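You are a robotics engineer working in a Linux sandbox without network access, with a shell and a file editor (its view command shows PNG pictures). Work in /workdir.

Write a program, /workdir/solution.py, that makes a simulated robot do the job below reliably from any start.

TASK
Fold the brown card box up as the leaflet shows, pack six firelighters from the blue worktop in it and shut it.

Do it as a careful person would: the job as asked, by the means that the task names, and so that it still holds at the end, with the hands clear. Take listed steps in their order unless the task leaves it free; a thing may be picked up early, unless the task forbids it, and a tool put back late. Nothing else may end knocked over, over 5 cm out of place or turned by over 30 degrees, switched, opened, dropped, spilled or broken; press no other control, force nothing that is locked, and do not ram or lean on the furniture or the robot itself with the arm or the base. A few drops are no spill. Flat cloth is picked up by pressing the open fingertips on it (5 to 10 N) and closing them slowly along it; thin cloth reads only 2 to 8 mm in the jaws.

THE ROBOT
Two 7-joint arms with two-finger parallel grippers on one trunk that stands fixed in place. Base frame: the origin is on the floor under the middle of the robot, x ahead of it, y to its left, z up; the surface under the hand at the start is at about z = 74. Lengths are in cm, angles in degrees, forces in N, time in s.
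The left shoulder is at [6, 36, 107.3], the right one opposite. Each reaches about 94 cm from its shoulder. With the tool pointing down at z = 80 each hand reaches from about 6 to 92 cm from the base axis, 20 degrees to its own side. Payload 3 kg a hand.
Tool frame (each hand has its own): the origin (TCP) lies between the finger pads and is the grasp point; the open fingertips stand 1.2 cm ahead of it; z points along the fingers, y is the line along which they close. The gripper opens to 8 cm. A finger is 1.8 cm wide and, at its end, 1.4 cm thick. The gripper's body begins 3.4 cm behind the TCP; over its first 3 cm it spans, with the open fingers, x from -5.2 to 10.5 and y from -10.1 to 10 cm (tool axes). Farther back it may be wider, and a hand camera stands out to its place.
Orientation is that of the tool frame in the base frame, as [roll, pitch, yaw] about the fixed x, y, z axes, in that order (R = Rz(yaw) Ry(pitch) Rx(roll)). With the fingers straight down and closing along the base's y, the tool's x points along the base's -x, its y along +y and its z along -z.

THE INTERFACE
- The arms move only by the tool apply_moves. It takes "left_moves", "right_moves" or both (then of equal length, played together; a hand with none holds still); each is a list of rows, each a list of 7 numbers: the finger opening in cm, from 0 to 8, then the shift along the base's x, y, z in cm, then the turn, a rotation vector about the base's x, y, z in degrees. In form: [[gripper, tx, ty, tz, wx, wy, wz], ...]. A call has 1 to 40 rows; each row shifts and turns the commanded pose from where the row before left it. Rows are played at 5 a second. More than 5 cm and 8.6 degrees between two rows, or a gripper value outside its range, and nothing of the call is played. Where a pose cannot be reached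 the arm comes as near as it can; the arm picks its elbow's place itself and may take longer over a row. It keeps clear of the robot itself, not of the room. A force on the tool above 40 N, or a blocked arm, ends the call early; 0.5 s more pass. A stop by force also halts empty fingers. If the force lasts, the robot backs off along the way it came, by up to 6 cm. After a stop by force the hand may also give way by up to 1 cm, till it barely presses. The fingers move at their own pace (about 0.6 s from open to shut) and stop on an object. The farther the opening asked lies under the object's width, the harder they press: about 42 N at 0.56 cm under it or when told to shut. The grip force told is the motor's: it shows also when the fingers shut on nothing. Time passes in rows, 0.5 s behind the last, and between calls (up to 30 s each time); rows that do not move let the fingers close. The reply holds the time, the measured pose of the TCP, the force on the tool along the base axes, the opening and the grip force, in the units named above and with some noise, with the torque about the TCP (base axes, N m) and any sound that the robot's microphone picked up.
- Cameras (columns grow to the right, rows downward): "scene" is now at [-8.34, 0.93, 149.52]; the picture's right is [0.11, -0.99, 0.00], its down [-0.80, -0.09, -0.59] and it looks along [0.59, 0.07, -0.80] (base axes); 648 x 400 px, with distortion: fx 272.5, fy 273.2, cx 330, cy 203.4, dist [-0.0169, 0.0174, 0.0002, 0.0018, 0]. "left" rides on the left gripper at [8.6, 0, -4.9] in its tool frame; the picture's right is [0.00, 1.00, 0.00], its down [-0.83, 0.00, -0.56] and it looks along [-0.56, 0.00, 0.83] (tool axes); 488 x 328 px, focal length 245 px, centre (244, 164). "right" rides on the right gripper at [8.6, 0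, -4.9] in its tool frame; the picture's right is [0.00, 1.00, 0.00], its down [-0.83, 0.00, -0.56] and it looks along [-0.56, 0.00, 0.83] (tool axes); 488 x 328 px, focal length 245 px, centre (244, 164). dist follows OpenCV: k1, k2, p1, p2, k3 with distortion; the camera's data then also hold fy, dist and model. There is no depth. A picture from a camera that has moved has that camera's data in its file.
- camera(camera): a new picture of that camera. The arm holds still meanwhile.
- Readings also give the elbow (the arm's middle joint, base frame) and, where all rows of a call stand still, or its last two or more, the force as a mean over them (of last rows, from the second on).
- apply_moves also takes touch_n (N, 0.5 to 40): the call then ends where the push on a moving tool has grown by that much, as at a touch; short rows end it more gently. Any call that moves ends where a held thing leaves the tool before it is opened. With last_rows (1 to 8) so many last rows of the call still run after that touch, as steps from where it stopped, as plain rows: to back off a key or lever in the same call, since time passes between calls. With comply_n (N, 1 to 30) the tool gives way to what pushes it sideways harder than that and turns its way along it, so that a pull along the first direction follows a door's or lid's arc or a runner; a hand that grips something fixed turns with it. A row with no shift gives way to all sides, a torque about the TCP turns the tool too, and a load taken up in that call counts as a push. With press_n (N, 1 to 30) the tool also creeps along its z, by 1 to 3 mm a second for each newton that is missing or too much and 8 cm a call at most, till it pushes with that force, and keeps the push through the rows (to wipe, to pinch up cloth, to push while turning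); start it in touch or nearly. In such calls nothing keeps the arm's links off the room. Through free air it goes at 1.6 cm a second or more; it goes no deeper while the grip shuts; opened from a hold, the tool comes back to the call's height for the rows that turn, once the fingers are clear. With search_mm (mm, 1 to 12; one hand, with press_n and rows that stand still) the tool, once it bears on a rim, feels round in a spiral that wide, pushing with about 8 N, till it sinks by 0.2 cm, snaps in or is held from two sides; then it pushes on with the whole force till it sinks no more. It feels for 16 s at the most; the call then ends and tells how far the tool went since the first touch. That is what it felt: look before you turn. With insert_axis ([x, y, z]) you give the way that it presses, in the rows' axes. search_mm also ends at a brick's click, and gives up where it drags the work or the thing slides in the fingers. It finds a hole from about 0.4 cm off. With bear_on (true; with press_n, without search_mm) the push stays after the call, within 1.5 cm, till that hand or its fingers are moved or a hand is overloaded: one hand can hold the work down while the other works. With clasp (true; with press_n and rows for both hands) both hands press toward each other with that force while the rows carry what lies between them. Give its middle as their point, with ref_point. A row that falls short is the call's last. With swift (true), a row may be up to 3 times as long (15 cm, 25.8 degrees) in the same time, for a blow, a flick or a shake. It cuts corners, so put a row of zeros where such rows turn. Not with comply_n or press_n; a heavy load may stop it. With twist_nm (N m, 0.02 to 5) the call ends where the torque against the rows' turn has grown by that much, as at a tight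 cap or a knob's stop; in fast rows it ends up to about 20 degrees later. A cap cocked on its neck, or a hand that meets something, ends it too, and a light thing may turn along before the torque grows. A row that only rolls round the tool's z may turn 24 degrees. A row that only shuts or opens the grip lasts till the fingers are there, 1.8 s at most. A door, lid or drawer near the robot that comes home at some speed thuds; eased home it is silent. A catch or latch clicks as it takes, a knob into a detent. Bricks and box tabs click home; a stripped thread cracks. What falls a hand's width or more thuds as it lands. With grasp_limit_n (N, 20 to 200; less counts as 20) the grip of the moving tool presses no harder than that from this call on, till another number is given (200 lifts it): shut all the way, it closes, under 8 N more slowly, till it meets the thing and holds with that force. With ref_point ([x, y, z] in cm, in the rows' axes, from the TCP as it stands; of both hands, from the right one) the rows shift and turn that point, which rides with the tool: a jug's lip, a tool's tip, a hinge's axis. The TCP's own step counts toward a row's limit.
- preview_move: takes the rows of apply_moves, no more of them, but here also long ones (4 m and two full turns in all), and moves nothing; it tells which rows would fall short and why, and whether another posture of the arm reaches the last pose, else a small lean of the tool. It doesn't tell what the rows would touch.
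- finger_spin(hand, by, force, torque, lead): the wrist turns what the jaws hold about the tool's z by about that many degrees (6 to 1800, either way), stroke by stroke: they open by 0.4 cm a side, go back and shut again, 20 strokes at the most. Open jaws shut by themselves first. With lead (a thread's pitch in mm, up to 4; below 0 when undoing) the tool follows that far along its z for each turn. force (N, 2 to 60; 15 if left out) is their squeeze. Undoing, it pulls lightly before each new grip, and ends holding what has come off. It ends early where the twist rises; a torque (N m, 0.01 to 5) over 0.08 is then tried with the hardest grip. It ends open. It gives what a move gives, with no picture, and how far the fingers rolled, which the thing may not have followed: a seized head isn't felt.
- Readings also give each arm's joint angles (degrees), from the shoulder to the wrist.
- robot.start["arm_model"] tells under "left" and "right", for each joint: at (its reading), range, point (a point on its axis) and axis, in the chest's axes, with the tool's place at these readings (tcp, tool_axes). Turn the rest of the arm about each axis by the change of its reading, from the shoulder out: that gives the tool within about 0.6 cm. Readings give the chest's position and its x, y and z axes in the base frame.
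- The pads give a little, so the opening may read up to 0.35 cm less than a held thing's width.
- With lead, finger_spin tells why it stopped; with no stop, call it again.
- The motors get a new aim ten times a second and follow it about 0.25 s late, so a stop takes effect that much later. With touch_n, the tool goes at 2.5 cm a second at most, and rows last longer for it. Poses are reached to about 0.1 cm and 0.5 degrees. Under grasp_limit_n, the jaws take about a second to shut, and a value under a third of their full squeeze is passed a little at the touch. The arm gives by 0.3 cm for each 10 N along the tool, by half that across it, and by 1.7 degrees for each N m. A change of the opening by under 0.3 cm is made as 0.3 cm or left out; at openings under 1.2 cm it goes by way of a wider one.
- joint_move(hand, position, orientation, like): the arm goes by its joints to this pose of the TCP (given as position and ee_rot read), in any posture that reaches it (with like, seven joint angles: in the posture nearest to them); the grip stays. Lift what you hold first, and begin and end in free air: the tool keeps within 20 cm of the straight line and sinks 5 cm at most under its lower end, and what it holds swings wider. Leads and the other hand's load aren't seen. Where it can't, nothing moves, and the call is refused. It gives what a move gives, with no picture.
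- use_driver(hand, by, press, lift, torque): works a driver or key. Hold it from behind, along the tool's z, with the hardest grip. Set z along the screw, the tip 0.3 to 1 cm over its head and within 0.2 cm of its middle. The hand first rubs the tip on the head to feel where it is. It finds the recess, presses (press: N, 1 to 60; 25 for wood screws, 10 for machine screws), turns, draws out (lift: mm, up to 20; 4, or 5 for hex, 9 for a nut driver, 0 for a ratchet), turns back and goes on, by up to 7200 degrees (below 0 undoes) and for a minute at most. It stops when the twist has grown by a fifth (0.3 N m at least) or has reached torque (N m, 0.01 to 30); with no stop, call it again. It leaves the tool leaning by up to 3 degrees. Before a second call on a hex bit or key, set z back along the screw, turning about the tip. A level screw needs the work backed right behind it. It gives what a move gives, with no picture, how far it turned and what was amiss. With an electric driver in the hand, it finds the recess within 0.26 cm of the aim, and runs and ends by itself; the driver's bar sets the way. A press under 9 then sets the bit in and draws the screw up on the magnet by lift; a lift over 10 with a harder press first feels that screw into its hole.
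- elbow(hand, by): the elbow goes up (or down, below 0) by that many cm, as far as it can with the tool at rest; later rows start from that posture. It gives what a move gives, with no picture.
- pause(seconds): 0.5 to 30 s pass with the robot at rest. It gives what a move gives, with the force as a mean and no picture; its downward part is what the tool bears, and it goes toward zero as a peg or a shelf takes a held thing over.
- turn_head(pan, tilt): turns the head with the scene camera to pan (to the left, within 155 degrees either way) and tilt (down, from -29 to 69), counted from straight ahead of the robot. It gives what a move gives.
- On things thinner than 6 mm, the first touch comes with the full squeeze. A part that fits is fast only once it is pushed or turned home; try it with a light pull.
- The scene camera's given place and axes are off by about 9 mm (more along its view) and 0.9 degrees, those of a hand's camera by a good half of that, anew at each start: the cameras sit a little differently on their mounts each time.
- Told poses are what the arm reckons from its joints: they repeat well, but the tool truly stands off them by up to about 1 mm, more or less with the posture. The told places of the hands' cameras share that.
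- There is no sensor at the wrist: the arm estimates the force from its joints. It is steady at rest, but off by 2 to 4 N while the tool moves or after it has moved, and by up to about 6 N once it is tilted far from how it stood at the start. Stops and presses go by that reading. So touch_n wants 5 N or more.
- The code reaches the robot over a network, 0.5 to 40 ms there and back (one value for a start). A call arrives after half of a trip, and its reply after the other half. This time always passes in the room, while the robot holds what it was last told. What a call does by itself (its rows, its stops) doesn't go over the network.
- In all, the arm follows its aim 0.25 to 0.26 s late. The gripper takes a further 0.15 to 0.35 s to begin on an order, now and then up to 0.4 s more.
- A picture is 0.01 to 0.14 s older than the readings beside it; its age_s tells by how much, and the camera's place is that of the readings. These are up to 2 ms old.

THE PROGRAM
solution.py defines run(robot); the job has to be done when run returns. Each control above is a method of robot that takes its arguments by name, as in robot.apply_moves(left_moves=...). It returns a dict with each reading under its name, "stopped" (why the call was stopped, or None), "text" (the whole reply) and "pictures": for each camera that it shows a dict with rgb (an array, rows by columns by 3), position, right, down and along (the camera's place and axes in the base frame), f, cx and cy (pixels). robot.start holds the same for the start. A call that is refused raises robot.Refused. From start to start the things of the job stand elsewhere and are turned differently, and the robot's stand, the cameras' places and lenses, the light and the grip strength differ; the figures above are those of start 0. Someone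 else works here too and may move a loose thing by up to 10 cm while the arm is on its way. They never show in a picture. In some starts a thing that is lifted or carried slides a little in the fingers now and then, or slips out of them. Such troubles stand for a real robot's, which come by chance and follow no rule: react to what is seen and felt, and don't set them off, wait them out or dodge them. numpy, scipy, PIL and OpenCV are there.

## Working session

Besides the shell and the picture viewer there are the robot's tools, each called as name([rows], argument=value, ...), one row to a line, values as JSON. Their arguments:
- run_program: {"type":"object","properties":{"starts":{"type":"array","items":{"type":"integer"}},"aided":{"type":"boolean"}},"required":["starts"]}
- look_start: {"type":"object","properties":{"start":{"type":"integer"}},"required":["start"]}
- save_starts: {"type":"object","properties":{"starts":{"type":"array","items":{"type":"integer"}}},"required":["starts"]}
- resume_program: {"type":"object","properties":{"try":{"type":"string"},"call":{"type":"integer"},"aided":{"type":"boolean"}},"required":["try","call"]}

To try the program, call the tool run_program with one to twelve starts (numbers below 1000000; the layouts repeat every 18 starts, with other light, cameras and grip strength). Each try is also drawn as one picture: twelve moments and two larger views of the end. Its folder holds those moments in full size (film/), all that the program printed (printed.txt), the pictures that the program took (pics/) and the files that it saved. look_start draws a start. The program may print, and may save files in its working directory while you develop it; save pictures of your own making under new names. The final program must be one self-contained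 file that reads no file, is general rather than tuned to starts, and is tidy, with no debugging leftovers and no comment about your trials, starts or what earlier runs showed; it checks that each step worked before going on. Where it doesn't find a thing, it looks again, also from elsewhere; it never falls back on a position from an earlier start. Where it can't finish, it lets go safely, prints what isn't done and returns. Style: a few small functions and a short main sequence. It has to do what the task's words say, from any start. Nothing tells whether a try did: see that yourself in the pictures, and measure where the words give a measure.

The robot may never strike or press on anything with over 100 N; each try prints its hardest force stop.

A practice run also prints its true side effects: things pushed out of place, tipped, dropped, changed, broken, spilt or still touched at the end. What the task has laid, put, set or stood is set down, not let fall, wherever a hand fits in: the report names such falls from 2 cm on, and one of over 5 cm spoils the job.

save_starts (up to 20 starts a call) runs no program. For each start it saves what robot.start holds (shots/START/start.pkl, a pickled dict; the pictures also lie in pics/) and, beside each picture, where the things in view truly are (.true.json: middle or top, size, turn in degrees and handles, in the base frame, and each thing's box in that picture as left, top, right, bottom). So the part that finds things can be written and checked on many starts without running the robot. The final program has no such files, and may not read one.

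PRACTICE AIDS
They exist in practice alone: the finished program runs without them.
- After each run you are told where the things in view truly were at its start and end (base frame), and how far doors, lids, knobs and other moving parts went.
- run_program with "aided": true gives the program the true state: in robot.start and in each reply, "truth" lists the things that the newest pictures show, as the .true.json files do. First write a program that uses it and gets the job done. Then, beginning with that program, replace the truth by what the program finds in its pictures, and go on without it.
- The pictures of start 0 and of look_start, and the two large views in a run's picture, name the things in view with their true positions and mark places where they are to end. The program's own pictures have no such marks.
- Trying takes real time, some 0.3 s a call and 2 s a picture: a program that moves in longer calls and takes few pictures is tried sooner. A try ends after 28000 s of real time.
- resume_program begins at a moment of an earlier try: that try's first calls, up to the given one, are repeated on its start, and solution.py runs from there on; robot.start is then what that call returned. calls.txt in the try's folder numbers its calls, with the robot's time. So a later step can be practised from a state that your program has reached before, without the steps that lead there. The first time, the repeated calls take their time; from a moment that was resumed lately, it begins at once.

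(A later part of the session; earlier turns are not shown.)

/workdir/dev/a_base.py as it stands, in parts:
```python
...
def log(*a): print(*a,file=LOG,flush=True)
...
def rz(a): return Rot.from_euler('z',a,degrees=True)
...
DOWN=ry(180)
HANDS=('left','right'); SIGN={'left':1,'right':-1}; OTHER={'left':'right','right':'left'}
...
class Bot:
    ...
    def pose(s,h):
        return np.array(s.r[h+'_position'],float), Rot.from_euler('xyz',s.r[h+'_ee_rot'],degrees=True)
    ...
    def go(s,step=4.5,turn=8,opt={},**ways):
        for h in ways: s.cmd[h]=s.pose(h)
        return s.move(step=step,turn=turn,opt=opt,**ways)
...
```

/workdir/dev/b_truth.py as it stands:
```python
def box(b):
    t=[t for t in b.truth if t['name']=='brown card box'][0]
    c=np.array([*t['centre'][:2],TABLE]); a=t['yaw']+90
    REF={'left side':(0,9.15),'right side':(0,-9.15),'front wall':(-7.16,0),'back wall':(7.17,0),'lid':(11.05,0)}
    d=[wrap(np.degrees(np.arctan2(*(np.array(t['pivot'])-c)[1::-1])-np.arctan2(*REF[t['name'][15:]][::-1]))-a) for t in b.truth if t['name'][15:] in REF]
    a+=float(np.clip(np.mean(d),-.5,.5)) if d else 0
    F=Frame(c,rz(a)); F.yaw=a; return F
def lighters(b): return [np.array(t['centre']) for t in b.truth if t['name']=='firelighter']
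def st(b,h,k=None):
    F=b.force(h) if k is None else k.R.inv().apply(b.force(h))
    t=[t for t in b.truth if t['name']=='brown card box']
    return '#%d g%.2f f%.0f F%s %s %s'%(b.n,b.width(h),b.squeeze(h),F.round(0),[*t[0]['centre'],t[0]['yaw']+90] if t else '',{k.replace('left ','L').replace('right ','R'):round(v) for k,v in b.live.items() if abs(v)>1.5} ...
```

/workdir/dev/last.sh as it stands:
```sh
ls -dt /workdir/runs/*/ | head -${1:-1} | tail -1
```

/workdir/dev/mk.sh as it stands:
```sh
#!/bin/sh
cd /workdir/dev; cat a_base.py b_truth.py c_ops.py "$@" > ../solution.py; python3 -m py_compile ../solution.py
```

```bash
cd /workdir; cat $(dev/last.sh)/log.txt
```

```text
left side 0.0
 pinch #49 g6.18 f0 F[-0. -1.  8.] [46.8, -4.1, 74.1, 1.0] {}
 press #50 g6.14 f0 F[-6.  6. 26.] [46.8, -4.2, 74.1, 1.0] {}
 tight #51 g6.10 f21 F[-4.  6. 23.] [46.9, -4.3, 74.1, 1.0] {} phi 20.7 g 5.50
   14 6 6.27 #52 g5.55 f0 F[-4.  4. 22.] [46.9, -4.8, 74.1, 1.0] {}
 done #55 g7.99 f0 F[ 0. -1.  1.] [46.8, -4.9, 74.2, 1.0] {}
left side 1.1
 pinch #59 g6.22 f1 F[ 0. -1.  8.] [46.9, -5.1, 74.1, 1.0] {}
 press #60 g6.18 f0 F[-4.  9. 25.] [47.0, -5.2, 74.1, 1.0] {}
 tight #61 g6.14 f21 F[-3.  7. 24.] [47.0, -5.3, 74.1, 1.0] {} phi 20.1 g 5.50
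   14 6 6.26 #62 g6.10 f19 F[-2.  8. 22.] [47.0, -5.3, 74.1, 1.0] {'Lside': 12}
STOP 63 stopped in row 2 (left hand): the force on the tool passed its limit at 40 N (the readings are from after the 
   28 13 6.08 #63 g6.73 f0 F[-0. -1.  3.] [47.2, -6.5, 74.1, 1.0] {}
 done #66 g7.99 f0 F[-1. -0.  1.] [47.2, -6.3, 74.1, 1.0] {}
left side 0.5
 pinch #70 g6.18 f0 F[-1. -1.  7.] [47.2, -6.5, 74.1, 1.0] {}
 press #71 g6.18 f0 F[-5.  6. 26.] [47.3, -6.7, 74.1, 1.0] {}
 tight #72 g6.10 f20 F[-2.  5. 25.] [47.4, -6.7, 74.1, 1.0] {} phi 20.4 g 5.50
STOP 73 stopped in row 4 (left hand): the force on the tool passed its limit at 40 N (the readings are from after the 
   14 6 6.26 #73 g6.03 f0 F[ 1. -1.  2.] [47.4, -7.9, 74.1, 2.0] {}
 done #76 g7.99 f0 F[-1. -1.  0.] [47.4, -7.8, 74.2, 2.0] {}
left side 0.6
 pinch #80 g6.22 f3 F[-0.  2.  7.] [47.4, -7.8, 74.1, 2.0] {}
 press #81 g6.14 f1 F[-2.  7. 22.] [47.5, -8.1, 74.1, 2.0] {}
 tight #82 g6.14 f21 F[-3.  7. 25.] [47.5, -8.2, 74.1, 2.0] {} phi 20.4 g 5.50
STOP 83 stopped in row 4 (left hand): the force on the tool passed its limit at 40 N (the readings are from after the 
   14 6 6.26 #83 g5.62 f0 F[-0. -1. -0.] [47.6, -9.1, 74.2, 2.0] {}
 done #86 g7.96 f0 F[-0. -1.  1.] [47.6, -9.1, 74.2, 2.0] {}
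left side 0.0
 pinch #90 g6.07 f0 F[1. 0. 5.] [47.7, -9.3, 74.1, 2.0] {}
 press #91 g6.03 f0 F[-4.  6. 23.] [47.8, -9.6, 74.1, 2.0] {}
 tight #92 g5.99 f20 F[-2.  5. 23.] [47.8, -9.6, 74.1, 2.0] {} phi 20.7 g 5.50
   14 6 6.27 #93 g5.92 f18 F[-1.  6. 20.] [47.8, -9.6, 74.1, 2.0] {'Lside': 12}
STOP 94 stopped in row 3 (left hand): the force on the tool passed its limit at 40 N (the readings are from after the 
   28 13 6.09 #94 g5.92 f0 F[0. 2. 4.] [47.8, -9.8, 74.1, 2.0] {}
 done #97 g7.99 f0 F[ 0. -1. -0.] [47.8, -10.2, 74.2, 2.0] {}
right side 0.1
 pinch #104 g6.22 f0 F[1. 1. 6.] [47.9, -9.9, 74.1, 2.0] {}
 press #105 g6.14 f0 F[ 7.  8. 25.] [47.9, -9.9, 74.1, 2.0] {}
 tight #106 g6.10 f20 F[ 4.  5. 23.] [47.9, -9.8, 74.1, 2.0] {} phi 20.6 g 5.50
STOP 107 stopped in row 4 (right hand): the force on the tool passed its limit at 40 N (the readings are from after the
   14 6 6.27 #107 g5.59 f0 F[-0.  3.  3.] [47.8, -8.8, 74.1, 1.0] {}
 done #110 g7.99 f0 F[-0.  1. -1.] [47.9, -8.5, 74.2, 1.0] {}
right side 0.1
 pinch #114 g6.18 f1 F[0. 3. 5.] [47.9, -8.4, 74.1, 1.0] {}
 press #115 g6.18 f0 F[ 4.  9. 22.] [48.0, -8.2, 74.1, 1.0] {}
 tight #116 g6.14 f20 F[ 3.  7. 24.] [48.0, -8.1, 74.1, 1.0] {} phi 20.6 g 5.50
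STOP 117 stopped in row 4 (right hand): the force on the tool passed its limit at 40 N (the readings are from after the
   14 6 6.27 #117 g6.85 f0 F[-1.  2.  2.] [47.8, -7.1, 74.2, 1.0] {}
 done #120 g7.99 f0 F[-0.  2. -0.] [47.8, -7.5, 74.2, 2.0] {}
right side 0.3
 pinch #124 g6.22 f0 F[1. 2. 5.] [47.9, -7.4, 74.1, 1.0] {}
 press #125 g6.18 f0 F[ 5.  8. 23.] [47.9, -7.3, 74.1, 2.0] {}
 tight #126 g6.14 f21 F[ 4.  7. 24.] [47.9, -7.2, 74.1, 2.0] {} phi 20.5 g 5.50
STOP 127 stopped in row 3 (right hand): the force on the tool passed its limit at 40 N (the readings are from after the
   14 6 6.27 #127 g6.10 f0 F[-0.  2. -0.] [48.0, -6.1, 74.1, 1.0] {}
 done #130 g7.99 f0 F[-1.  2. -0.] [48.0, -6.1, 74.2, 1.0] {}
right side 0.8
 pinch #134 g6.10 f0 F[1. 2. 6.] [48.0, -5.9, 74.1, 1.0] {}
 press #135 g6.07 f0 F[ 6. 10. 25.] [48.1, -5.8, 74.1, 1.0] {}
 tight #136 g6.03 f20 F[ 3.  8. 25.] [48.1, -5.7, 74.1, 1.0] {} phi 20.2 g 5.50
   14 6 6.26 #137 g5.96 f18 F[ 2.  9. 19.] [48.1, -5.7, 74.1, 1.0] {'Rside': 12}
   28 13 6.09 #138 g5.44 f0 F[ 1.  7. 21.] [48.1, -5.6, 74.1, 1.0] {}
 done #141 g7.96 f0 F[-1.  2. -2.] [48.0, -5.3, 74.2, 1.0] {}
right side 0.0
 pinch #145 g6.10 f0 F[2. 3. 4.] [48.0, -5.1, 74.1, 1.0] {}
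 press #146 g6.07 f0 F[ 4.  9. 21.] [48.1, -4.9, 74.1, 1.0] {}
 tight #147 g6.03 f21 F[ 4.  8. 25.] [48.1, -4.9, 74.1, 1.0] {} phi 20.7 g 5.50
   14 6 6.27 #148 g5.96 f18 F[ 1.  9. 21.] [48.2, -4.8, 74.1, 1.0] {'Rside': 12}
STOP 149 stopped in row 4 (right hand): the force on the tool passed its limit at 40 N (the readings are from after the
   28 13 6.09 #149 g5.88 f0 F[-0.  2.  4.] [48.2, -4.3, 74.1, 1.0] {'Rside': 2}
 done #152 g7.99 f0 F[-0.  2. -2.] [48.1, -4.0, 74.2, 1.0] {'Rside': 2}
left lid wing 0.0
 pinch #159 g5.11 f0 F[-0.  1.  7.] [48.1, -4.1, 74.2, 0.0] {}
 press #160 g5.11 f0 F[-4.  5. 19.] [48.3, -4.2, 74.2, 0.0] {}
 tight #161 g5.03 f19 F[-3.  4. 23.] [48.3, -4.3, 74.2, 0.0] {} phi 20.2 g 4.25
   12 4 5.07 #162 g5.00 f18 F[-2.  6. 24.] [48.3, -4.3, 74.2, 0.0] {'Llid wing': 10}
   24 9 4.97 #163 g4.92 f19 F[-1.  5. 22.] [48.4, -4.5, 74.2, 0.0] {'Llid wing': 19}
   36 15 4.80 #164 g4.77 f19 F[-2.  7. 25.] [48.4, -4.6, 74.2, 0.0] {'Llid wing': 29}
   48 20 4.55 #165 g4.59 f10 F[-2. 10. 26.] [48.4, -4.7, 74.2, 0.0] {'Llid wing': 40}
 done #169 g7.44 f0 F[1. 0. 0.] [48.1, -5.2, 74.2, 0.0] {'Llid wing': 15}
left lid wing 14.6
 pinch #173 g5.14 f0 F[1. 0. 6.] [48.1, -5.3, 74.2, -1.0] {'Llid wing': 15}
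 press #174 g5.11 f0 F[-2.  4. 18.] [48.2, -5.4, 74.2, -1.0] {'Llid wing': 16}
 tight #175 g4.96 f17 F[-3.  5. 23.] [48.2, -5.5, 74.2, -1.0] {'Llid wing': 16} phi 27.8 g 2.95
   27 4 5.09 #176 g4.85 f17 F[-4.  7. 24.] [48.2, -5.5, 74.2, -1.0] {'Llid wing': 26}
   40 10 4.87 #177 g4.55 f17 F[-2.  8. 24.] [48.3, -5.7, 74.2, -1.0] {'Llid wing': 37}
   53 14 4.57 #178 g3.59 f8 F[ 0.  9. 24.] [48.3, -6.1, 74.2, -1.0] {'Llid wing': 44}
   66 19 4.20 #179 g3.22 f5 F[-1.  8. 23.] [48.3, -6.6, 74.2, -2.0] {'Llid wing': 46}
 done #182 g5.70 f0 F[ 0. -1. -0.] [47.9, -7.6, 74.2, -2.0] {'Llid wing': 21}
left lid wing 21.1
 pinch #186 g4.88 f1 F[-0. -2.  4.] [47.9, -7.7, 74.2, -3.0] {'Llid wing': 22}
 press #187 g4.88 f0 F[-3.  3. 19.] [48.0, -7.8, 74.2, -3.0] {'Llid wing': 22}
 tight #188 g4.74 f16 F[-6.  6. 24.] [48.0, -7.8, 74.2, -3.0] {'Llid wing': 23} phi 27.2 g 2.94
   35 7 4.96 #189 g3.92 f7 F[-1.  6. 21.] [48.0, -8.0, 74.2, -3.0] {'Llid wing': 33}
   49 12 4.66 #190 g3.22 f14 F[-0.  7. 21.] [48.0, -8.4, 74.2, -4.0] {'Llid wing': 38}
   63 18 4.27 #191 g3.11 f9 F[-0.  7. 23.] [48.0, -8.6, 74.2, -4.0] {'Llid wing': 46}
   77 22 3.80 #192 g3.00 f5 F[-1.  8. 26.] [48.1, -8.9, 74.2, -4.0] {'Llid wing': 53}
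 done #195 g5.55 f0 F[ 0. -1.  0.] [47.7, -9.6, 74.2, -4.0] {'Llid wing': 25}
left lid wing 24.6
 pinch #199 g4.85 f0 F[ 0. -1.  3.] [47.6, -9.8, 74.2, -5.0] {'Llid wing': 25}
 press #200 g4.81 f0 F[-2.  4. 17.] [47.8, -9.9, 74.2, -5.0] {'Llid wing': 26}
 tight #201 g4.44 f18 F[-4.  8. 23.] [47.8, -9.9, 74.2, -6.0] {'Llid wing': 27} phi 25.2 g 2.91
   38 7 4.89 #202 g3.07 f7 F[-1.  5. 20.] [47.7, -10.3, 74.2, -6.0] {'Llid wing': 32}
   51 12 4.59 #203 g3.00 f4 F[-1.  7. 21.] [47.7, -10.7, 74.2, -6.0] {'Llid wing': 39}
 done #206 g5.48 f0 F[ 0. -0.  1.] [47.3, -11.6, 74.2, -7.0] {'Llid wing': 25}
left lid wing 25.0
 pinch #210 g4.85 f0 F[-1. -1.  7.] [47.3, -11.7, 74.2, -7.0] {'Llid wing': 25}
 press #211 g4.81 f0 F[-6.  4. 21.] [47.4, -11.8, 74.2, -8.0] {'Llid wing': 27}
 tight #212 g4.11 f11 F[-4.  5. 23.] [47.4, -11.9, 74.2, -8.0] {'Llid wing': 27} phi 25.0 g 2.91
   38 7 4.88 #213 g3.26 f12 F[-1.  7. 21.] [47.3, -12.1, 74.2, -8.0] {'Llid wing': 34}
   51 12 4.58 #214 g3.15 f8 F[-2.  7. 22.] [47.3, -12.4, 74.2, -9.0] {'Llid wing': 42}
   65 16 4.20 #215 g3.07 f3 F[ 0.  7. 23.] [47.3, -12.6, 74.2, -9.0] {'Llid wing': 50}
 done #218 g5.59 f0 F[ 1. -1. -0.] [46.9, -13.8, 74.2, -9.0] {'Llid wing': 25}
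right lid wing 0.2
 pinch #225 g5.11 f4 F[1. 2. 7.] [46.9, -13.7, 74.2, -9.0] {'Rside': 2, 'Llid wing': 25}
 press #226 g5.07 f3 F[ 4.  7. 21.] [47.0, -13.6, 74.2, -9.0] {'Rside': 2, 'Llid wing': 25}
 tight #227 g5.03 f20 F[ 5.  6. 24.] [47.0, -13.6, 74.2, -9.0] {'Rside': 2, 'Llid wing': 25} phi 20.1 g 4.25
   12 4 5.07 #228 g5.00 f18 F[ 2. 10. 23.] [47.0, -13.6, 74.2, -9.0] {'Rlid wing': 10, 'Llid wing': 25, 'Rside': 2}
   24 9 4.97 #229 g4.92 f20 F[ 2. 10. 23.] [47.1, -13.5, 74.2, -9.0] {'Rlid wing': 20, 'Llid wing': 25, 'Rside': 2}
   36 15 4.80 #230 g4.77 f19 F[ 1. 11. 23.] [47.2, -13.3, 74.2, -9.0] {'Rlid wing': 29, 'Llid wing': 25, 'Rside': 2}
   48 20 4.55 #231 g4.59 f12 F[ 1. 12. 27.] [47.2, -13.3, 74.2, -9.0] {'Rlid wing': 40, 'Llid wing': 25, 'Rside': 2}
 done #235 g7.44 f0 F[-2.  1. -0.] [47.1, -12.3, 74.2, -8.0] {'Rlid wing': 15, 'Rside': 2, 'Llid wing': 25}
right lid wing 15.3
 pinch #239 g5.14 f1 F[1. 3. 4.] [47.0, -12.2, 74.2, -8.0] {'Rlid wing': 16, 'Rside': 2, 'Llid wing': 25}
 press #240 g5.11 f0 F[ 5.  7. 19.] [47.2, -12.1, 74.2, -8.0] {'Rlid wing': 16, 'Rside': 2, 'Llid wing': 25}
 tight #241 g4.88 f18 F[ 3.  9. 23.] [47.2, -12.0, 74.2, -8.0] {'Rlid wing': 17, 'Rside': 2, 'Llid wing': 25} phi 27.4 g 2.94
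   28 4 5.08 #242 g4.77 f17 F[ 3.  9. 22.] [47.2, -12.0, 74.2, -8.0] {'Rlid wing': 26, 'Llid wing': 25, 'Rside': 2}
   40 9 4.86 #243 g4.51 f17 F[ 2.  9. 22.] [47.3, -11.9, 74.2, -8.0] {'Rlid wing': 36, 'Llid wing': 25, 'Rside': 2}
   53 14 4.56 #244 g3.55 f15 F[ 1. 10. 24.] [47.3, -11.4, 74.2, -7.0] {'Rlid wing': 43, 'Rside': 2, 'Llid wing': 25}
   66 19 4.19 #245 g3.37 f13 F[-1. 11. 25.] [47.4, -11.1, 74.2, -7.0] {'Rlid wing': 49, 'Llid wing': 25, 'Rside': 2}
   79 23 3.75 #246 g3.22 f8 F[-1. 11. 26.] [47.4, -10.8, 74.2, -7.0] {'Rlid wing': 57, 'Llid wing': 25, 'Rside': 2}
   92 27 3.24 #247 g3.11 f3 F[ 1. 12. 27.] [47.5, -10.5, 74.2, -7.0] {'Rlid wing': 62, 'Llid wing': 25, 'Rside': 2}
 done #250 g5.62 f0 F[-1.  1. -0.] [47.2, -9.7, 74.2, -6.0] {'Rlid wing': 30, 'Rside': 2, 'Llid wing': 25}
right lid wing 30.1
 pinch #254 g4.77 f0 F[1. 2. 6.] [47.2, -9.5, 74.2, -6.0] {'Rlid wing': 30, 'Rside': 2, 'Llid wing': 25}
 press #255 g4.77 f0 F[ 6.  8. 22.] [47.4, -9.5, 74.2, -5.0] {'Rlid wing': 32, 'Llid wing': 25, 'Rside': 2}
 tight #256 g3.74 f8 F[ 2.  8. 22.] [47.3, -9.3, 74.2, -5.0] {'Rlid wing': 34, 'Rside': 2, 'Llid wing': 25} phi 22.1 g 2.85
   42 6 4.76 #257 g3.18 f10 F[ 2. 10. 22.] [47.4, -9.1, 74.2, -5.0] {'Rlid wing': 40, 'Rside': 2, 'Llid wing': 25}
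   54 11 4.46 #258 g3.11 f5 F[-1.  9. 22.] [47.4, -8.9, 74.2, -5.0] {'Rlid wing': 47, 'Rside': 2, 'Llid wing': 25}
 done #261 g5.55 f0 F[ 0.  2. -2.] [47.2, -7.8, 74.2, -4.0] {'Rlid wing': 30, 'Rside': 2, 'Llid wing': 25}
right lid wing 30.4
 pinch #265 g4.74 f0 F[1. 2. 4.] [47.1, -7.6, 74.2, -3.0] {'Rlid wing': 30, 'Llid wing': 25, 'Rside': 2}
 press #266 g4.74 f0 F[ 5.  6. 20.] [47.2, -7.5, 74.2, -3.0] {'Rlid wing': 31, 'Llid wing': 25, 'Rside': 2}
 tight #267 g4.51 f19 F[ 8.  9. 26.] [47.2, -7.5, 74.2, -3.0] {'Rlid wing': 33, 'Llid wing': 25, 'Rside': 2} phi 22.0 g 2.85
   42 6 4.75 #268 g3.37 f5 F[ 1.  8. 19.] [47.1, -7.2, 74.2, -2.0] {'Rlid wing': 38, 'Rside': 2, 'Llid wing': 25}
 done #271 g5.85 f0 F[-2.  2. -1.] [46.9, -6.2, 74.2, -1.0] {'Rlid wing': 30, 'Rside': 2, 'Llid wing': 25}
right lid wing 30.5
 pinch #275 g5.00 f0 F[-1. -0.  4.] [46.8, -6.0, 74.2, -1.0] {'Rlid wing': 30, 'Llid wing': 25, 'Rside': 2}
 press #276 g4.96 f0 F[ 6.  7. 20.] [46.9, -6.0, 74.2, -1.0] {'Rlid wing': 31, 'Llid wing': 25, 'Rside': 2}
 tight #277 g4.00 f13 F[ 5.  9. 23.] [46.9, -5.8, 74.2, 0.0] {'Rlid wing': 33, 'Rside': 2, 'Llid wing': 25} phi 21.9 g 2.85
   42 6 4.75 #278 g3.33 f14 F[ 1. 10. 23.] [47.0, -5.5, 74.2, 0.0] {'Rlid wing': 41, 'Rside': 2, 'Llid wing': 25}
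   55 10 4.45 #279 g3.22 f9 F[ 1. 12. 24.] [47.0, -5.3, 74.2, 0.0] {'Rlid wing': 48, 'Rside': 2, 'Llid wing': 25}
   67 15 4.08 #280 g3.11 f4 F[-2. 11. 22.] [47.0, -5.1, 74.2, 0.0] {'Rlid wing': 56, 'Llid wing': 25, 'Rside': 2}
 done #283 g5.62 f0 F[-0.  2. -1.] [46.5, -3.7, 74.2, 2.0] {'Rlid wing': 30, 'Rside': 2, 'Llid wing': 25}
lid flap 0.1
STOP 288 stopped in row 4 (right hand): the force on the tool passed its limit at 40 N (the readings are from after the
 pinch #290 g5.22 f0 F[ 1. -0.  6.] [46.4, -3.7, 74.2, 2.0] {'Rlid wing': 30, 'Llid wing': 25}
 press #291 g5.18 f10 F[ 4.  2. 18.] [46.4, -3.7, 74.2, 2.0] {'Rlid wing': 30, 'Llid wing': 25}
 tight #292 g5.11 f19 F[ 4.  1. 23.] [46.4, -3.7, 74.2, 2.0] {'Rlid wing': 30, 'Llid wing': 25} phi 20.6 g 4.34
   12 4 5.17 #293 g5.03 f19 F[ 2.  6. 20.] [46.4, -3.7, 74.2, 2.0] {'lid flap': 11, 'Rlid wing': 30, 'Llid wing': 25}
   24 10 5.07 #294 g4.96 f16 F[ 1.  8. 21.] [46.4, -3.7, 74.2, 2.0] {'lid flap': 19, 'Rlid wing': 30, 'Llid wing': 25}
   36 15 4.89 #295 g4.29 f0 F[ 3.  6. 23.] [46.5, -3.7, 74.2, 2.0] {'lid flap': 3, 'Rlid wing': 30, 'Llid wing': 25}
 done #298 g6.73 f0 F[ 1.  0. -1.] [45.8, -3.7, 74.2, 2.0] {'lid flap': 3, 'Rlid wing': 30, 'Llid wing': 25}
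lid flap 3.0
 pinch #302 g4.96 f0 F[2. 1. 4.] [45.6, -3.7, 74.2, 2.0] {'lid flap': 4, 'Rlid wing': 30, 'Llid wing': 25}
 press #303 g4.96 f0 F[ 3.  3. 17.] [45.6, -3.7, 74.2, 2.0] {'lid flap': 5, 'Rlid wing': 30, 'Llid wing': 25}
 tight #304 g4.81 f16 F[ 4.  1. 20.] [45.6, -3.7, 74.2, 2.0] {'lid flap': 4, 'Rlid wing': 30, 'Llid wing': 25} phi 19.2 g 4.34
   14 4 5.16 #305 g4.77 f15 F[ 4.  2. 21.] [45.6, -3.7, 74.2, 2.0] {'lid flap': 12, 'Rlid wing': 30, 'Llid wing': 25}
   25 9 5.05 #306 g4.74 f12 F[ 3.  7. 21.] [45.6, -3.7, 74.2, 2.0] {'lid flap': 21, 'Rlid wing': 30, 'Llid wing': 25}
OFF 307 right [ 0.6  -0.02  1.52] 0.3
   36 14 4.87 #307 g4.62 f8 F[ 4.  8. 22.] [45.6, -3.7, 74.2, 2.0] {'lid flap': 30, 'Rlid wing': 30, 'Llid wing': 25}
OFF 308 right [ 0.62 -0.02  1.62] 0.3
   48 19 4.64 #308 g4.48 f3 F[ 3. 10. 23.] [45.4, -3.7, 74.2, 2.0] {'lid flap': 40, 'Rlid wing': 30, 'Llid wing': 25}
 done #311 g7.03 f0 F[ 3.  2. -1.] [44.7, -3.8, 74.2, 2.0] {'lid flap': 16, 'Rlid wing': 30, 'Llid wing': 25}
lid flap 16.3
 pinch #315 g5.11 f2 F[ 3. -1.  6.] [44.5, -3.8, 74.2, 2.0] {'lid flap': 17, 'Llid wing': 25, 'Rlid wing': 30}
 press #316 g5.07 f1 F[ 2.  2. 16.] [44.5, -3.8, 74.2, 2.0] {'lid flap': 18, 'Llid wing': 25, 'Rlid wing': 30}
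 tight #317 g4.81 f16 F[ 3. -0. 24.] [44.5, -3.8, 74.2, 2.0] {'lid flap': 19, 'Llid wing': 25, 'Rlid wing': 30} phi 30.6 g 3.02
   28 7 5.18 #318 g4.37 f16 F[ 2.  7. 22.] [44.5, -3.8, 74.2, 2.0] {'lid flap': 30, 'Llid wing': 25, 'Rlid wing': 30}
   41 12 4.95 #319 g3.74 f15 F[ 1. 11. 22.] [44.2, -3.8, 74.2, 2.0] {'lid flap': 39, 'Llid wing': 25, 'Rlid wing': 30}
   54 17 4.65 #320 g3.33 f12 F[ 3.  9. 22.] [43.7, -3.8, 74.2, 2.0] {'lid flap': 44, 'Llid wing': 25, 'Rlid wing': 30}
   66 22 4.27 #321 g3.18 f6 F[ 2. 10. 24.] [43.5, -3.8, 74.2, 2.0] {'lid flap': 52, 'Llid wing': 25, 'Rlid wing': 30}
 done #324 g5.70 f0 F[ 1.  1. -1.] [41.5, -4.0, 74.2, 2.0] {'lid flap': 25, 'Llid wing': 25, 'Rlid wing': 30}
lid flap 24.6
 pinch #328 g5.22 f0 F[1. 1. 4.] [41.4, -4.0, 74.2, 2.0] {'lid flap': 25, 'Rlid wing': 30, 'Llid wing': 25}
 press #329 g5.14 f10 F[ 3.  2. 18.] [41.4, -4.0, 74.2, 2.0] {'lid flap': 26, 'Rlid wing': 30, 'Llid wing': 25}
 tight #330 g4.88 f16 F[ 3.  4. 22.] [41.4, -4.0, 74.2, 2.0] {'lid flap': 28, 'Rlid wing': 30, 'Llid wing': 25} phi 25.8 g 2.96
   38 7 4.98 #331 g3.63 f2 F[ 2.  5. 20.] [41.0, -4.0, 74.2, 2.0] {'lid flap': 40, 'Rlid wing': 30, 'Llid wing': 25}
 done #334 g6.10 f0 F[ 1.  1. -1.] [39.1, -4.1, 74.2, 2.0] {'lid flap': 26, 'Rlid wing': 30, 'Llid wing': 25}
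lid flap 25.5
 pinch #338 g5.07 f0 F[3. 0. 4.] [38.9, -4.1, 74.2, 2.0] {'lid flap': 25, 'Rlid wing': 30, 'Llid wing': 25}
 press #339 g5.07 f1 F[ 3.  3. 17.] [38.9, -4.1, 74.2, 2.0] {'lid flap': 26, 'Rlid wing': 30, 'Llid wing': 25}
 tight #340 g3.51 f15 F[ 3.  4. 26.] [38.6, -4.1, 74.2, 2.0] {'lid flap': 28, 'Rlid wing': 30, 'Llid wing': 25} phi 25.3 g 2.95
   38 7 4.95 #341 g3.29 f13 F[ 1.  9. 21.] [38.3, -4.2, 74.2, 2.0] {'lid flap': 36, 'Rlid wing': 30, 'Llid wing': 25}
   52 12 4.65 #342 g3.18 f8 F[ 2.  9. 21.] [38.1, -4.2, 74.2, 2.0] {'lid flap': 44, 'Rlid wing': 30, 'Llid wing': 25}
   65 17 4.26 #343 g3.11 f3 F[ 3.  9. 22.] [37.9, -4.2, 74.2, 2.0] {'lid flap': 51, 'Rlid wing': 30, 'Llid wing': 25}
 done #346 g5.62 f0 F[ 2.  1. -1.] [36.2, -4.1, 74.2, 2.0] {'lid flap': 26, 'Rlid wing': 30, 'Llid wing': 25}
```

```bash
cd /workdir/dev
cat > e10.py <<'E'
def run(robot):
    b=Bot(robot)
    for h in HANDS:
      sg=SIGN[h]
      for camout in (1,-1):
        R0=rz(-90*sg*camout)*DOWN
        b.go(**{h:[([30,20*sg,92],R0)]})
        for x in (20,30):
          for y in (-10,0,10,20,30):
            p,R=b.pose(h)
            d=np.array([x,y*sg,76])-p
            rows=[[3,*d,0,0,0]]+[[3,0,0,-0.3,0,-15,0]]*6
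            r=robot.preview_move(**{h+'_moves':[[float(v) for v in q] for q in rows]})
            log(h,camout,x,y,r['text'][:260].replace('\n',' '))
        b.go(**{h:[([45,36*sg,100],DOWN)]})
      break
    log(r.keys())
E
./mk.sh e10.py
```

```text
(no output)
```

run_program(starts=[0])

```text
start 0: the program ran to its end; ended at 12 s after 24 calls; force stops 0; side effects: none; picture: runs/020_start0/film.png
truly, at the start (base frame, cm): brown card box middle [46.7, -3.9, 74.1], turned -89.0 degrees; firelighter middle [53.0, 23.5, 75.3], turned 40.0 degrees; brown card box inside top [46.9, -3.9, 74.3], turned -89.0 degrees; firelighter middle [55.4, -31.7, 75.3], turned 83.0 degrees; firelighter middle [44.1, 21.3, 75.3], turned -89.0 degrees; firelighter middle [40.4, 34.0, 75.3], turned -60.0 degrees; firelighter middle [42.8, -21.9, 75.3], turned 54.0 degrees; firelighter middle [52.6, -22.6, 75.3], turned 177.0 degrees; brown card box right back ear middle [55.9, -14.8, 74.1], turned to 0.0 degrees (shut 90.0, open 0.0); brown card box right side middle [46.8, -15.0, 74.1], turned to 0.0 degrees (shut 90.0, open 0.0); brown card box right lid wing middle [64.8, -13.8, 74.1], turned to 0.0 degrees (shut 90.0, open 0.0); brown card box left back ear middle [55.6, 7.3, 74.1], turned to 0.0 degrees (shut 90.0, open 0.0); brown card box left side middle [46.6, 7.2, 74.1], turned to 0.0 degrees (shut 90.0, open 0.0); brown card box left lid wing middle [64.5, 6.5, 74.1], turned to 0.0 degrees (shut 90.0, open 0.0); brown card box right front ear middle [37.6, -15.1, 74.1], turned to 0.0 degrees (shut 90.0, open 0.0); brown card box back wall middle [55.8, -3.8, 74.1], turned to -0.0 degrees (shut 90.0, open 0.0)
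truly, at the end (base frame, cm): brown card box middle [46.7, -3.9, 74.1], turned -89.0 degrees; firelighter middle [53.0, 23.5, 75.3], turned 40.0 degrees; brown card box inside top [46.9, -3.9, 74.3], turned -89.0 degrees; firelighter middle [55.4, -31.7, 75.3], turned 83.0 degrees; firelighter middle [44.1, 21.3, 75.3], turned -89.0 degrees; firelighter middle [40.4, 34.0, 75.3], turned -60.0 degrees; firelighter middle [42.8, -21.9, 75.3], turned 54.0 degrees; firelighter middle [52.6, -22.6, 75.3], turned 177.0 degrees; brown card box right back ear middle [55.9, -14.8, 74.1], turned to 0.0 degrees (shut 90.0, open 0.0); brown card box right side middle [46.8, -15.0, 74.1], turned to 0.0 degrees (shut 90.0, open 0.0); brown card box right lid wing middle [64.8, -13.8, 74.1], turned to 0.0 degrees (shut 90.0, open 0.0); brown card box right front ear middle [37.6, -15.1, 74.1], turned to 0.0 degrees (shut 90.0, open 0.0); brown card box back wall middle [55.8, -3.8, 74.1], turned to -0.0 degrees (shut 90.0, open 0.0); brown card box lid middle [64.4, -3.6, 74.1], turned to 0.0 degrees (shut 90.0, open 0.0); brown card box front wall middle [37.6, -4.0, 74.1], turned to -0.0 degrees (shut 90.0, open 0.0); brown card box lid flap middle [72.6, -3.5, 74.1], turned to 0.0 degrees (shut 90.0, open 0.0)
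truly, parts that move: brown card box right back ear turns from 90 (shut) to 0 (open) degrees: 0 at the start, 0 to 0 on the way, 0 at the end; brown card box right side turns from 90 (shut) to 0 (open) degrees: 0 at the start, 0 to 0 on the way, 0 at the end; brown card box right lid wing turns from 90 (shut) to 0 (open) degrees: 0 at the start, 0 to 0 on the way, 0 at the end; brown card box left back ear turns from 90 (shut) to 0 (open) degrees: 0 at the start, 0 to 0 on the way, 0 at the end; brown card box left side turns from 90 (shut) to 0 (open) degrees: 0 at the start, 0 to 0 on the way, 0 at the end; brown card box left lid wing turns from 90 (shut) to 0 (open) degrees: 0 at the start, 0 to 0 on the way, 0 at the end; brown card box right front ear turns from 90 (shut) to 0 (open) degrees: 0 at the start, 0 to 0 on the way, 0 at the end; brown card box back wall turns from 90 (shut) to 0 (open) degrees: -0 at the start, -0 to -0 on the way, -0 at the end
```

```bash
cd /workdir; cat $(dev/last.sh)/log.txt
```

```text
left 1 20 -10 left hand would fall short: row 2, 3, 4, 5, 6, 7 (row 2: the arm would meet the robot's body; short by 0.2 cm and 12.0 degrees; no clear posture reaches the last pose from here)
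left 1 20 0 left hand would fall short: row 2, 3, 4, 5, 6, 7 (row 2: the arm would meet the robot's body; short by 0.2 cm and 12.0 degrees; no clear posture reaches the last pose from here)
left 1 20 10 left hand would fall short: row 2, 3, 4, 5, 6, 7 (row 2: the arm would meet the robot's body; short by 0.2 cm and 12.0 degrees; no clear posture reaches the last pose from here)
left 1 20 20 left hand would fall short: row 1, 2, 3, 4, 5, 6, 7 (row 1: joint 4 at its end (1 is at the shoulder); short by 11.8 cm and 0.0 degrees; no clear posture reaches the last pose from here)
left 1 20 30 left hand would fall short: row 1, 2, 3, 4, 5, 6, 7 (row 1: joint 4 at its end (1 is at the shoulder); short by 16.8 cm and 0.0 degrees; no clear posture reaches the last pose from here)
left 1 30 -10 left hand would fall short: row 5, 6, 7 (row 5: the arm would meet the robot's body; short by 0.3 cm and 16.0 degrees; no clear posture reaches the last pose from here)
left 1 30 0 left hand would fall short: row 5, 6, 7 (row 5: the arm would meet the robot's body; short by 0.3 cm and 16.0 degrees; no clear posture reaches the last pose from here)
left 1 30 10 left hand would fall short: row 5, 6, 7 (row 5: the arm would meet the robot's body; short by 0.3 cm and 16.0 degrees; no clear posture reaches the last pose from here)
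left 1 30 20 left hand would fall short: row 5, 6, 7 (row 5: the arm would meet the robot's body; short by 0.3 cm and 16.0 degrees; no clear posture reaches the last pose from here)
left 1 30 30 left hand would fall short: row 4, 5, 6, 7 (row 4: the arm would meet the robot's body; short by 0.3 cm and 13.0 degrees; no clear posture reaches the last pose from here)
left -1 20 -10 left hand would fall short: row 2, 3, 4, 5, 6, 7 (row 2: the arm would meet the robot's body; short by 0.3 cm and 15.0 degrees; no clear posture reaches the last pose from here)
left -1 20 0 left hand would fall short: row 2, 3, 4, 5, 6, 7 (row 2: the arm would meet the robot's body; short by 0.3 cm and 12.0 degrees; no clear posture reaches the last pose from here)
left -1 20 10 left hand would fall short: row 2, 3, 4, 5, 6, 7 (row 2: the arm would meet the robot's body; short by 0.3 cm and 12.0 degrees; no clear posture reaches the last pose from here)
left -1 20 20 left hand would fall short: row 1, 2, 3, 4, 5, 6, 7 (row 1: joint 4 at its end (1 is at the shoulder); short by 11.6 cm and 0.0 degrees; no clear posture reaches the last pose from here)
left -1 20 30 left hand would fall short: row 1, 2, 3, 4, 5, 6, 7 (row 1: joint 4 at its end (1 is at the shoulder); short by 16.7 cm and 0.0 degrees; no clear posture reaches the last pose from here)
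left -1 30 -10 left hand would fall short: row 3, 4, 5, 6, 7 (row 3: the arm would meet the robot's body; short by 0.1 cm and 7.0 degrees; no clear posture reaches the last pose from here)
left -1 30 0 left hand would fall short: row 4, 5, 6, 7 (row 4: the arm would meet the robot's body; short by 0.1 cm and 4.0 degrees; no clear posture reaches the last pose from here)
left -1 30 10 left hand would fall short: row 4, 5, 6, 7 (row 4: the arm would meet the robot's body; short by 0.2 cm and 8.0 degrees; no clear posture reaches the last pose from here)
left -1 30 20 left hand would fall short: row 5, 6, 7 (row 5: the arm would meet the robot's body; short by 0.2 cm and 9.0 degrees; no clear posture reaches the last pose from here)
left -1 30 30 left hand would fall short: row 4, 5, 6, 7 (row 4: the arm would meet the robot's body; short by 0.2 cm and 12.0 degrees; no clear posture reaches the last pose from here)
dict_keys(['stopped', 'text', 'left hand would fall short', 'pictures'])
```

View /workdir/runs/019_start0/film.png

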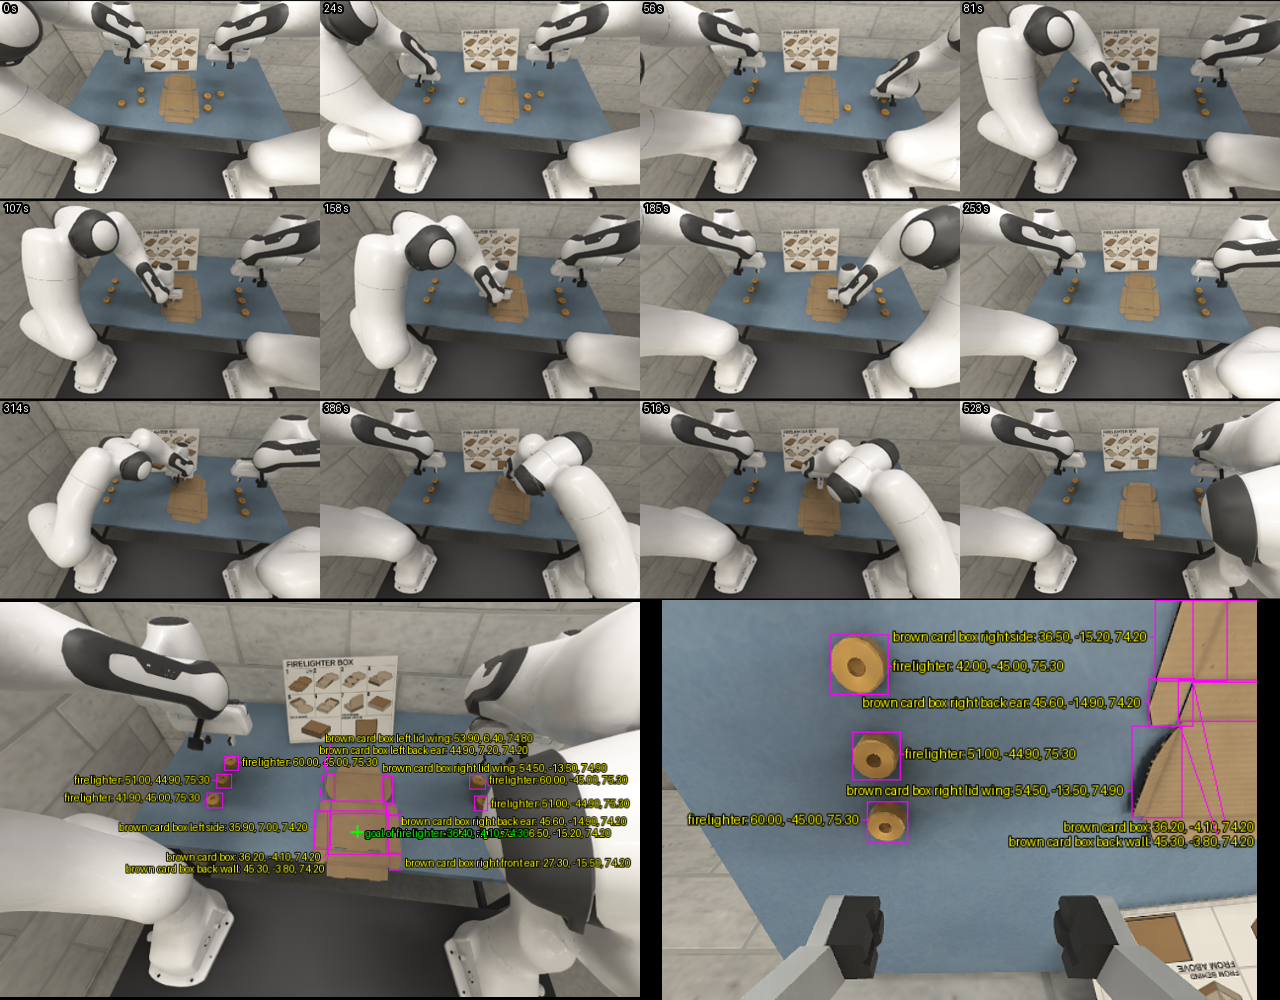

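```bash
cd /workdir; ls runs/019_start0/film; python3 -c "
import pickle,numpy as np
r=pickle.load(open('shots/0/start.pkl','rb'))
print(r.keys())
import json
print(r['arm_model'])
"
```

```text
00_0s.png
01_24s.png
02_56s.png
03_81s.png
04_107s.png
05_158s.png
06_185s.png
07_253s.png
08_314s.png
09_386s.png
10_516s.png
11_528s.png
dict_keys(['stopped', 'text', 'time_s', 'left_position', 'left_ee_rot', 'left_wrist_force', 'left_moment', 'left_grip_width', 'left_finger_force', 'left_joint angles', 'left_elbow', 'right_position', 'right_ee_rot', 'right_wrist_force', 'right_moment', 'right_grip_width', 'right_finger_force', 'right_joint angles', 'right_elbow', 'chest position', 'chest axes', 'head pan, tilt', 'pictures', 'arm_model'])
{'left': {'at': [5.51, -2.47, 7.3, 133.45, 0.42, 48.98, 12.52], 'range': [[-164.0, 164.0], [-99.0, 99.0], [-164.0, 164.0], [6.0, 174.0], [-164.0, 164.0], [-33.0, 179.0], [-209.0, 119.0]], 'point': [[6.0, 36.0, 0.0], [6.0, 36.0, 0.0], [4.64, 36.13, 31.57], [12.68, 34.3, 31.92], [46.24, 26.78, 12.96], [46.24, 26.78, 12.96], [54.83, 24.87, 2.26]], 'axis': [[0.0, 0.0, -1.0], [0.0961, 0.9954, 0.0], [0.0429, -0.0041, -0.9991], [0.2217, 0.9751, 0.0055], [-0.7367, 0.1638, 0.6561], [0.2171, 0.9762, 0.0], [-0.0003, 0.0001, 1.0]], 'slides': [False, False, False, False, False, False, False], 'tcp': [54.84, 24.86, -7.74], 'tool_axes': [[-1.0, 0.0002, -0.0003], [0.0002, 1.0, -0.0001], [0.0003, -0.0001, -1.0]]}, 'right': {'at': [8.35, -3.98, 5.0, 132.9, 0.43, 51.09, 13.06], 'range': [[-164.0, 164.0], [-99.0, 99.0], [-164.0, 164.0], [6.0, 174.0], [-164.0, 164.0], [-33.0, 179.0], [-209.0, 119.0]], 'point': [[6.0, -36.0, 0.0], [6.0, -36.0, 0.0], [3.83, -36.32, 31.52], [11.84, -34.42, 32.09], [45.97, -26.43, 14.38], [45.97, -26.43, 14.38], [54.54, -24.44, 3.67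]], 'axis': [[0.0, 0.0, 1.0], [-0.1452, 0.9894, 0.0], [-0.0687, -0.0101, 0.9976], [-0.2308, 0.973, -0.0061], [0.7577, 0.1758, -0.6285], [-0.2262, 0.9741, -0.0002], [-0.0005, -0.0003, -1.0]], 'slides': [False, False, False, False, False, False, False], 'tcp': [54.53, -24.45, -6.33], 'tool_axes': [[-1.0, -0.0002, 0.0005], [-0.0002, 1.0, -0.0003], [-0.0005, -0.0003, -1.0]]}}
```

```bash
cd /workdir/dev; cat > e11.py <<'E'
import re
def run(robot):
    b=Bot(robot)
    h='right'
    for name,R0 in (('cam->table',rz(180)*DOWN),('cam right',rz(90)*DOWN)):
      b.go(**{h:[([40,-10,92],rz(90)*DOWN),([30,-5,92],R0)]})
      for pitch in (0,15,30,45):
        out=[]
        for x in (16,19,22,25,28,31):
            p,R=b.pose(h)
            d=np.array([x,-3,86])-p
            rows=[[3,*d,0,-pitch,0]]+[[3,0,0,-0.5,0,0,0]]*36
            t=robot.preview_move(**{h+'_moves':[[float(v) for v in q] for q in rows]})['text']
            m=re.search(r'\(row (\d+): ([^;]*)',t)
            out.append('%d:%s'%(x,'%.1f %s'%(86-0.5*(int(m[1])-2),m[2][:8]) if m else 'ok'))
        log(name,pitch,out)
E
./mk.sh e11.py; cd ..; cat > dev/edges.py <<'E'
import pickle,numpy as np,cv2
for s in range(18):
    r=pickle.load(open(f'shots/{s}/start.pkl','rb')); P=r['pictures']['scene']
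    im=P['rgb'].astype(float)
    xs=np.arange(5,100,0.25); out=[]
    for y in (-14,14,):
        pts=np.c_[xs,np.full_like(xs,y),np.full_like(xs,74)]-P['position']
        R=np.array([P['right'],P['down'],P['along']])
        uv=cv2.projectPoints(pts@R.T,np.zeros(3),np.zeros(3),np.array([[P['f'],0,P['cx']],[0,P['fy'],P['cy']],[0,0,1]]),np.array(P['dist'],float))[0][:,0]
        c=np.array([cv2.remap(im[...,i].astype('f4'),uv[:,:1].astype('f4'),uv[:,1:].astype('f4'),1)[:,0] for i in range(3)]).T
        blue=(c[:,2]-c[:,0])/(c.sum(1)+30)
        i=np.argmax((blue>0.06)&(c.sum(1)>200))
        out.append(xs[i])
    print(s,out,r['head pan, tilt'],r['left_position'])
E
python3 dev/edges.py
```

```text
0 [np.float64(25.25), np.float64(25.0)] [6.6, 53.6] [54.84, 24.84, 99.55]
1 [np.float64(22.75), np.float64(22.75)] [-2.2, 54.5] [58.9, 28.35, 102.37]
2 [np.float64(38.75), np.float64(39.0)] [-0.3, 47.0] [53.16, 26.99, 100.95]
3 [np.float64(29.0), np.float64(40.75)] [-1.8, 51.2] [49.85, 13.63, 102.41]
4 [np.float64(5.0), np.float64(5.0)] [10.2, 51.6] [58.59, 27.79, 106.53]
5 [np.float64(31.0), np.float64(31.25)] [0.9, 51.1] [44.24, 27.85, 97.7]
6 [np.float64(5.0), np.float64(5.0)] [0.4, 50.3] [52.06, 13.48, 99.46]
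7 [np.float64(31.0), np.float64(30.25)] [-5.9, 52.2] [53.67, 18.56, 97.59]
8 [np.float64(27.75), np.float64(27.5)] [-10.8, 55.2] [58.09, 3.88, 106.18]
9 [np.float64(28.25), np.float64(5.0)] [-14.3, 57.9] [58.65, 11.87, 102.22]
10 [np.float64(5.0), np.float64(5.0)] [-1.1, 51.0] [56.05, 27.68, 101.63]
11 [np.float64(35.5), np.float64(35.25)] [-7.6, 49.2] [48.73, 20.14, 105.5]
12 [np.float64(33.0), np.float64(33.0)] [3.0, 48.2] [54.94, 28.09, 103.4]
13 [np.float64(26.5), np.float64(26.5)] [-5.4, 57.1] [50.54, 26.39, 106.13]
14 [np.float64(5.0), np.float64(5.0)] [-1.3, 52.9] [56.81, 17.44, 107.53]
15 [np.float64(25.0), np.float64(25.25)] [-2.8, 54.7] [48.04, 20.64, 105.44]
16 [np.float64(29.0), np.float64(29.25)] [4.2, 53.0] [52.04, 34.0, 100.7]
17 [np.float64(30.5), np.float64(30.25)] [6.9, 51.7] [48.37, 24.8, 107.36]
```

run_program(starts=[0], aided=true)

```text
start 0: the program ran to its end; ended at 10 s after 50 calls; force stops 0; side effects: none; picture: runs/021_start0/film.png
truly, at the start (base frame, cm): brown card box middle [46.7, -3.9, 74.1], turned -89.0 degrees; firelighter middle [53.0, 23.5, 75.3], turned 40.0 degrees; brown card box inside top [46.9, -3.9, 74.3], turned -89.0 degrees; firelighter middle [55.4, -31.7, 75.3], turned 83.0 degrees; firelighter middle [44.1, 21.3, 75.3], turned -89.0 degrees; firelighter middle [40.4, 34.0, 75.3], turned -60.0 degrees; firelighter middle [42.8, -21.9, 75.3], turned 54.0 degrees; firelighter middle [52.6, -22.6, 75.3], turned 177.0 degrees; brown card box right back ear middle [55.9, -14.8, 74.1], turned to 0.0 degrees (shut 90.0, open 0.0); brown card box right side middle [46.8, -15.0, 74.1], turned to 0.0 degrees (shut 90.0, open 0.0); brown card box right lid wing middle [64.8, -13.8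, 74.1], turned to 0.0 degrees (shut 90.0, open 0.0); brown card box left back ear middle [55.6, 7.3, 74.1], turned to 0.0 degrees (shut 90.0, open 0.0); brown card box left side middle [46.6, 7.2, 74.1], turned to 0.0 degrees (shut 90.0, open 0.0); brown card box left lid wing middle [64.5, 6.5, 74.1], turned to 0.0 degrees (shut 90.0, open 0.0); brown card box right front ear middle [37.6, -15.1, 74.1], turned to 0.0 degrees (shut 90.0, open 0.0); brown card box back wall middle [55.8, -3.8, 74.1], turned to -0.0 degrees (shut 90.0, open 0.0)
truly, at the end (base frame, cm): brown card box middle [46.7, -3.9, 74.1], turned -89.0 degrees; firelighter middle [53.0, 23.5, 75.3], turned 40.0 degrees; brown card box inside top [46.9, -3.9, 74.3], turned -89.0 degrees; firelighter middle [44.1, 21.3, 75.3], turned -89.0 degrees; firelighter middle [40.4, 34.0, 75.3], turned -60.0 degrees; brown card box inner wall middle [33.0, -4.0, 74.1], turned to 0.0 degrees (shut 90.0, open 0.0); brown card box wall top middle [35.3, -4.0, 74.1], turned to -0.0 degrees (shut 90.0, open 0.0); brown card box front wall middle [37.6, -4.0, 74.1], turned to -0.0 degrees (shut 90.0, open 0.0); brown card box left front ear middle [37.3, 7.1, 74.1], turned to 0.0 degrees (shut 90.0, open 0.0); brown card box left side middle [46.6, 7.2, 74.1], turned to 0.0 degrees (shut 90.0, open 0.0); brown card box left back ear middle [55.6, 7.3, 74.1], turned to 0.0 degrees (shut 90.0, open 0.0); brown card box back wall middle [55.8, -3.8, 74.1], turned to -0.0 degrees (shut 90.0, open 0.0); brown card box left lid wing middle [64.5, 6.5, 74.1], turned to 0.0 degrees (shut 90.0, open 0.0); brown card box lid middle [64.4, -3.6, 74.1], turned to 0.0 degrees (shut 90.0, open 0.0); leaflet middle [86.2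, 5.9, 87.3], turned -81.0 degrees; brown card box right lid wing middle [64.8, -13.8, 74.1], turned to 0.0 degrees (shut 90.0, open 0.0)
truly, parts that move: brown card box right back ear turns from 90 (shut) to 0 (open) degrees: 0 at the start, 0 to 0 on the way, 0 at the end; brown card box right side turns from 90 (shut) to 0 (open) degrees: 0 at the start, 0 to 0 on the way, 0 at the end; brown card box right lid wing turns from 90 (shut) to 0 (open) degrees: 0 at the start, 0 to 0 on the way, 0 at the end; brown card box left back ear turns from 90 (shut) to 0 (open) degrees: 0 at the start, 0 to 0 on the way, 0 at the end; brown card box left side turns from 90 (shut) to 0 (open) degrees: 0 at the start, 0 to 0 on the way, 0 at the end; brown card box left lid wing turns from 90 (shut) to 0 (open) degrees: 0 at the start, 0 to 0 on the way, 0 at the end; brown card box right front ear turns from 90 (shut) to 0 (open) degrees: 0 at the start, 0 to 0 on the way, 0 at the end; brown card box back wall turns from 90 (shut) to 0 (open) degrees: -0 at the start, -0 to -0 on the way, -0 at the end
```

```bash
cd /workdir; cat $(dev/last.sh)/log.txt
```

```text
cam->table 0 ['16:75.5 the arm ', '19:70.0 the arm ', '22:ok', '25:ok', '28:ok', '31:ok']
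cam->table 15 ['16:76.0 the arm ', '19:71.5 the arm ', '22:71.5 the arm ', '25:ok', '28:ok', '31:ok']
cam->table 30 ['16:76.0 the arm ', '19:73.0 the arm ', '22:73.0 the arm ', '25:ok', '28:ok', '31:ok']
cam->table 45 ['16:75.5 the arm ', '19:75.0 the arm ', '22:75.0 the arm ', '25:73.0 the arm ', '28:68.5 the arm ', '31:ok']
cam right 0 ['16:75.5 the arm ', '19:75.5 the arm ', '22:73.5 the arm ', '25:71.0 the arm ', '28:ok', '31:ok']
cam right 15 ['16:77.0 the arm ', '19:77.0 the arm ', '22:75.0 the arm ', '25:73.5 the arm ', '28:70.0 the arm ', '31:ok']
cam right 30 ['16:78.0 the arm ', '19:78.0 the arm ', '22:76.5 the arm ', '25:76.0 the arm ', '28:74.5 the arm ', '31:ok']
cam right 45 ['16:79.0 the arm ', '19:79.0 the arm ', '22:78.5 the arm ', '25:78.5 the arm ', '28:77.0 the arm ', '31:74.0 the arm ']
```

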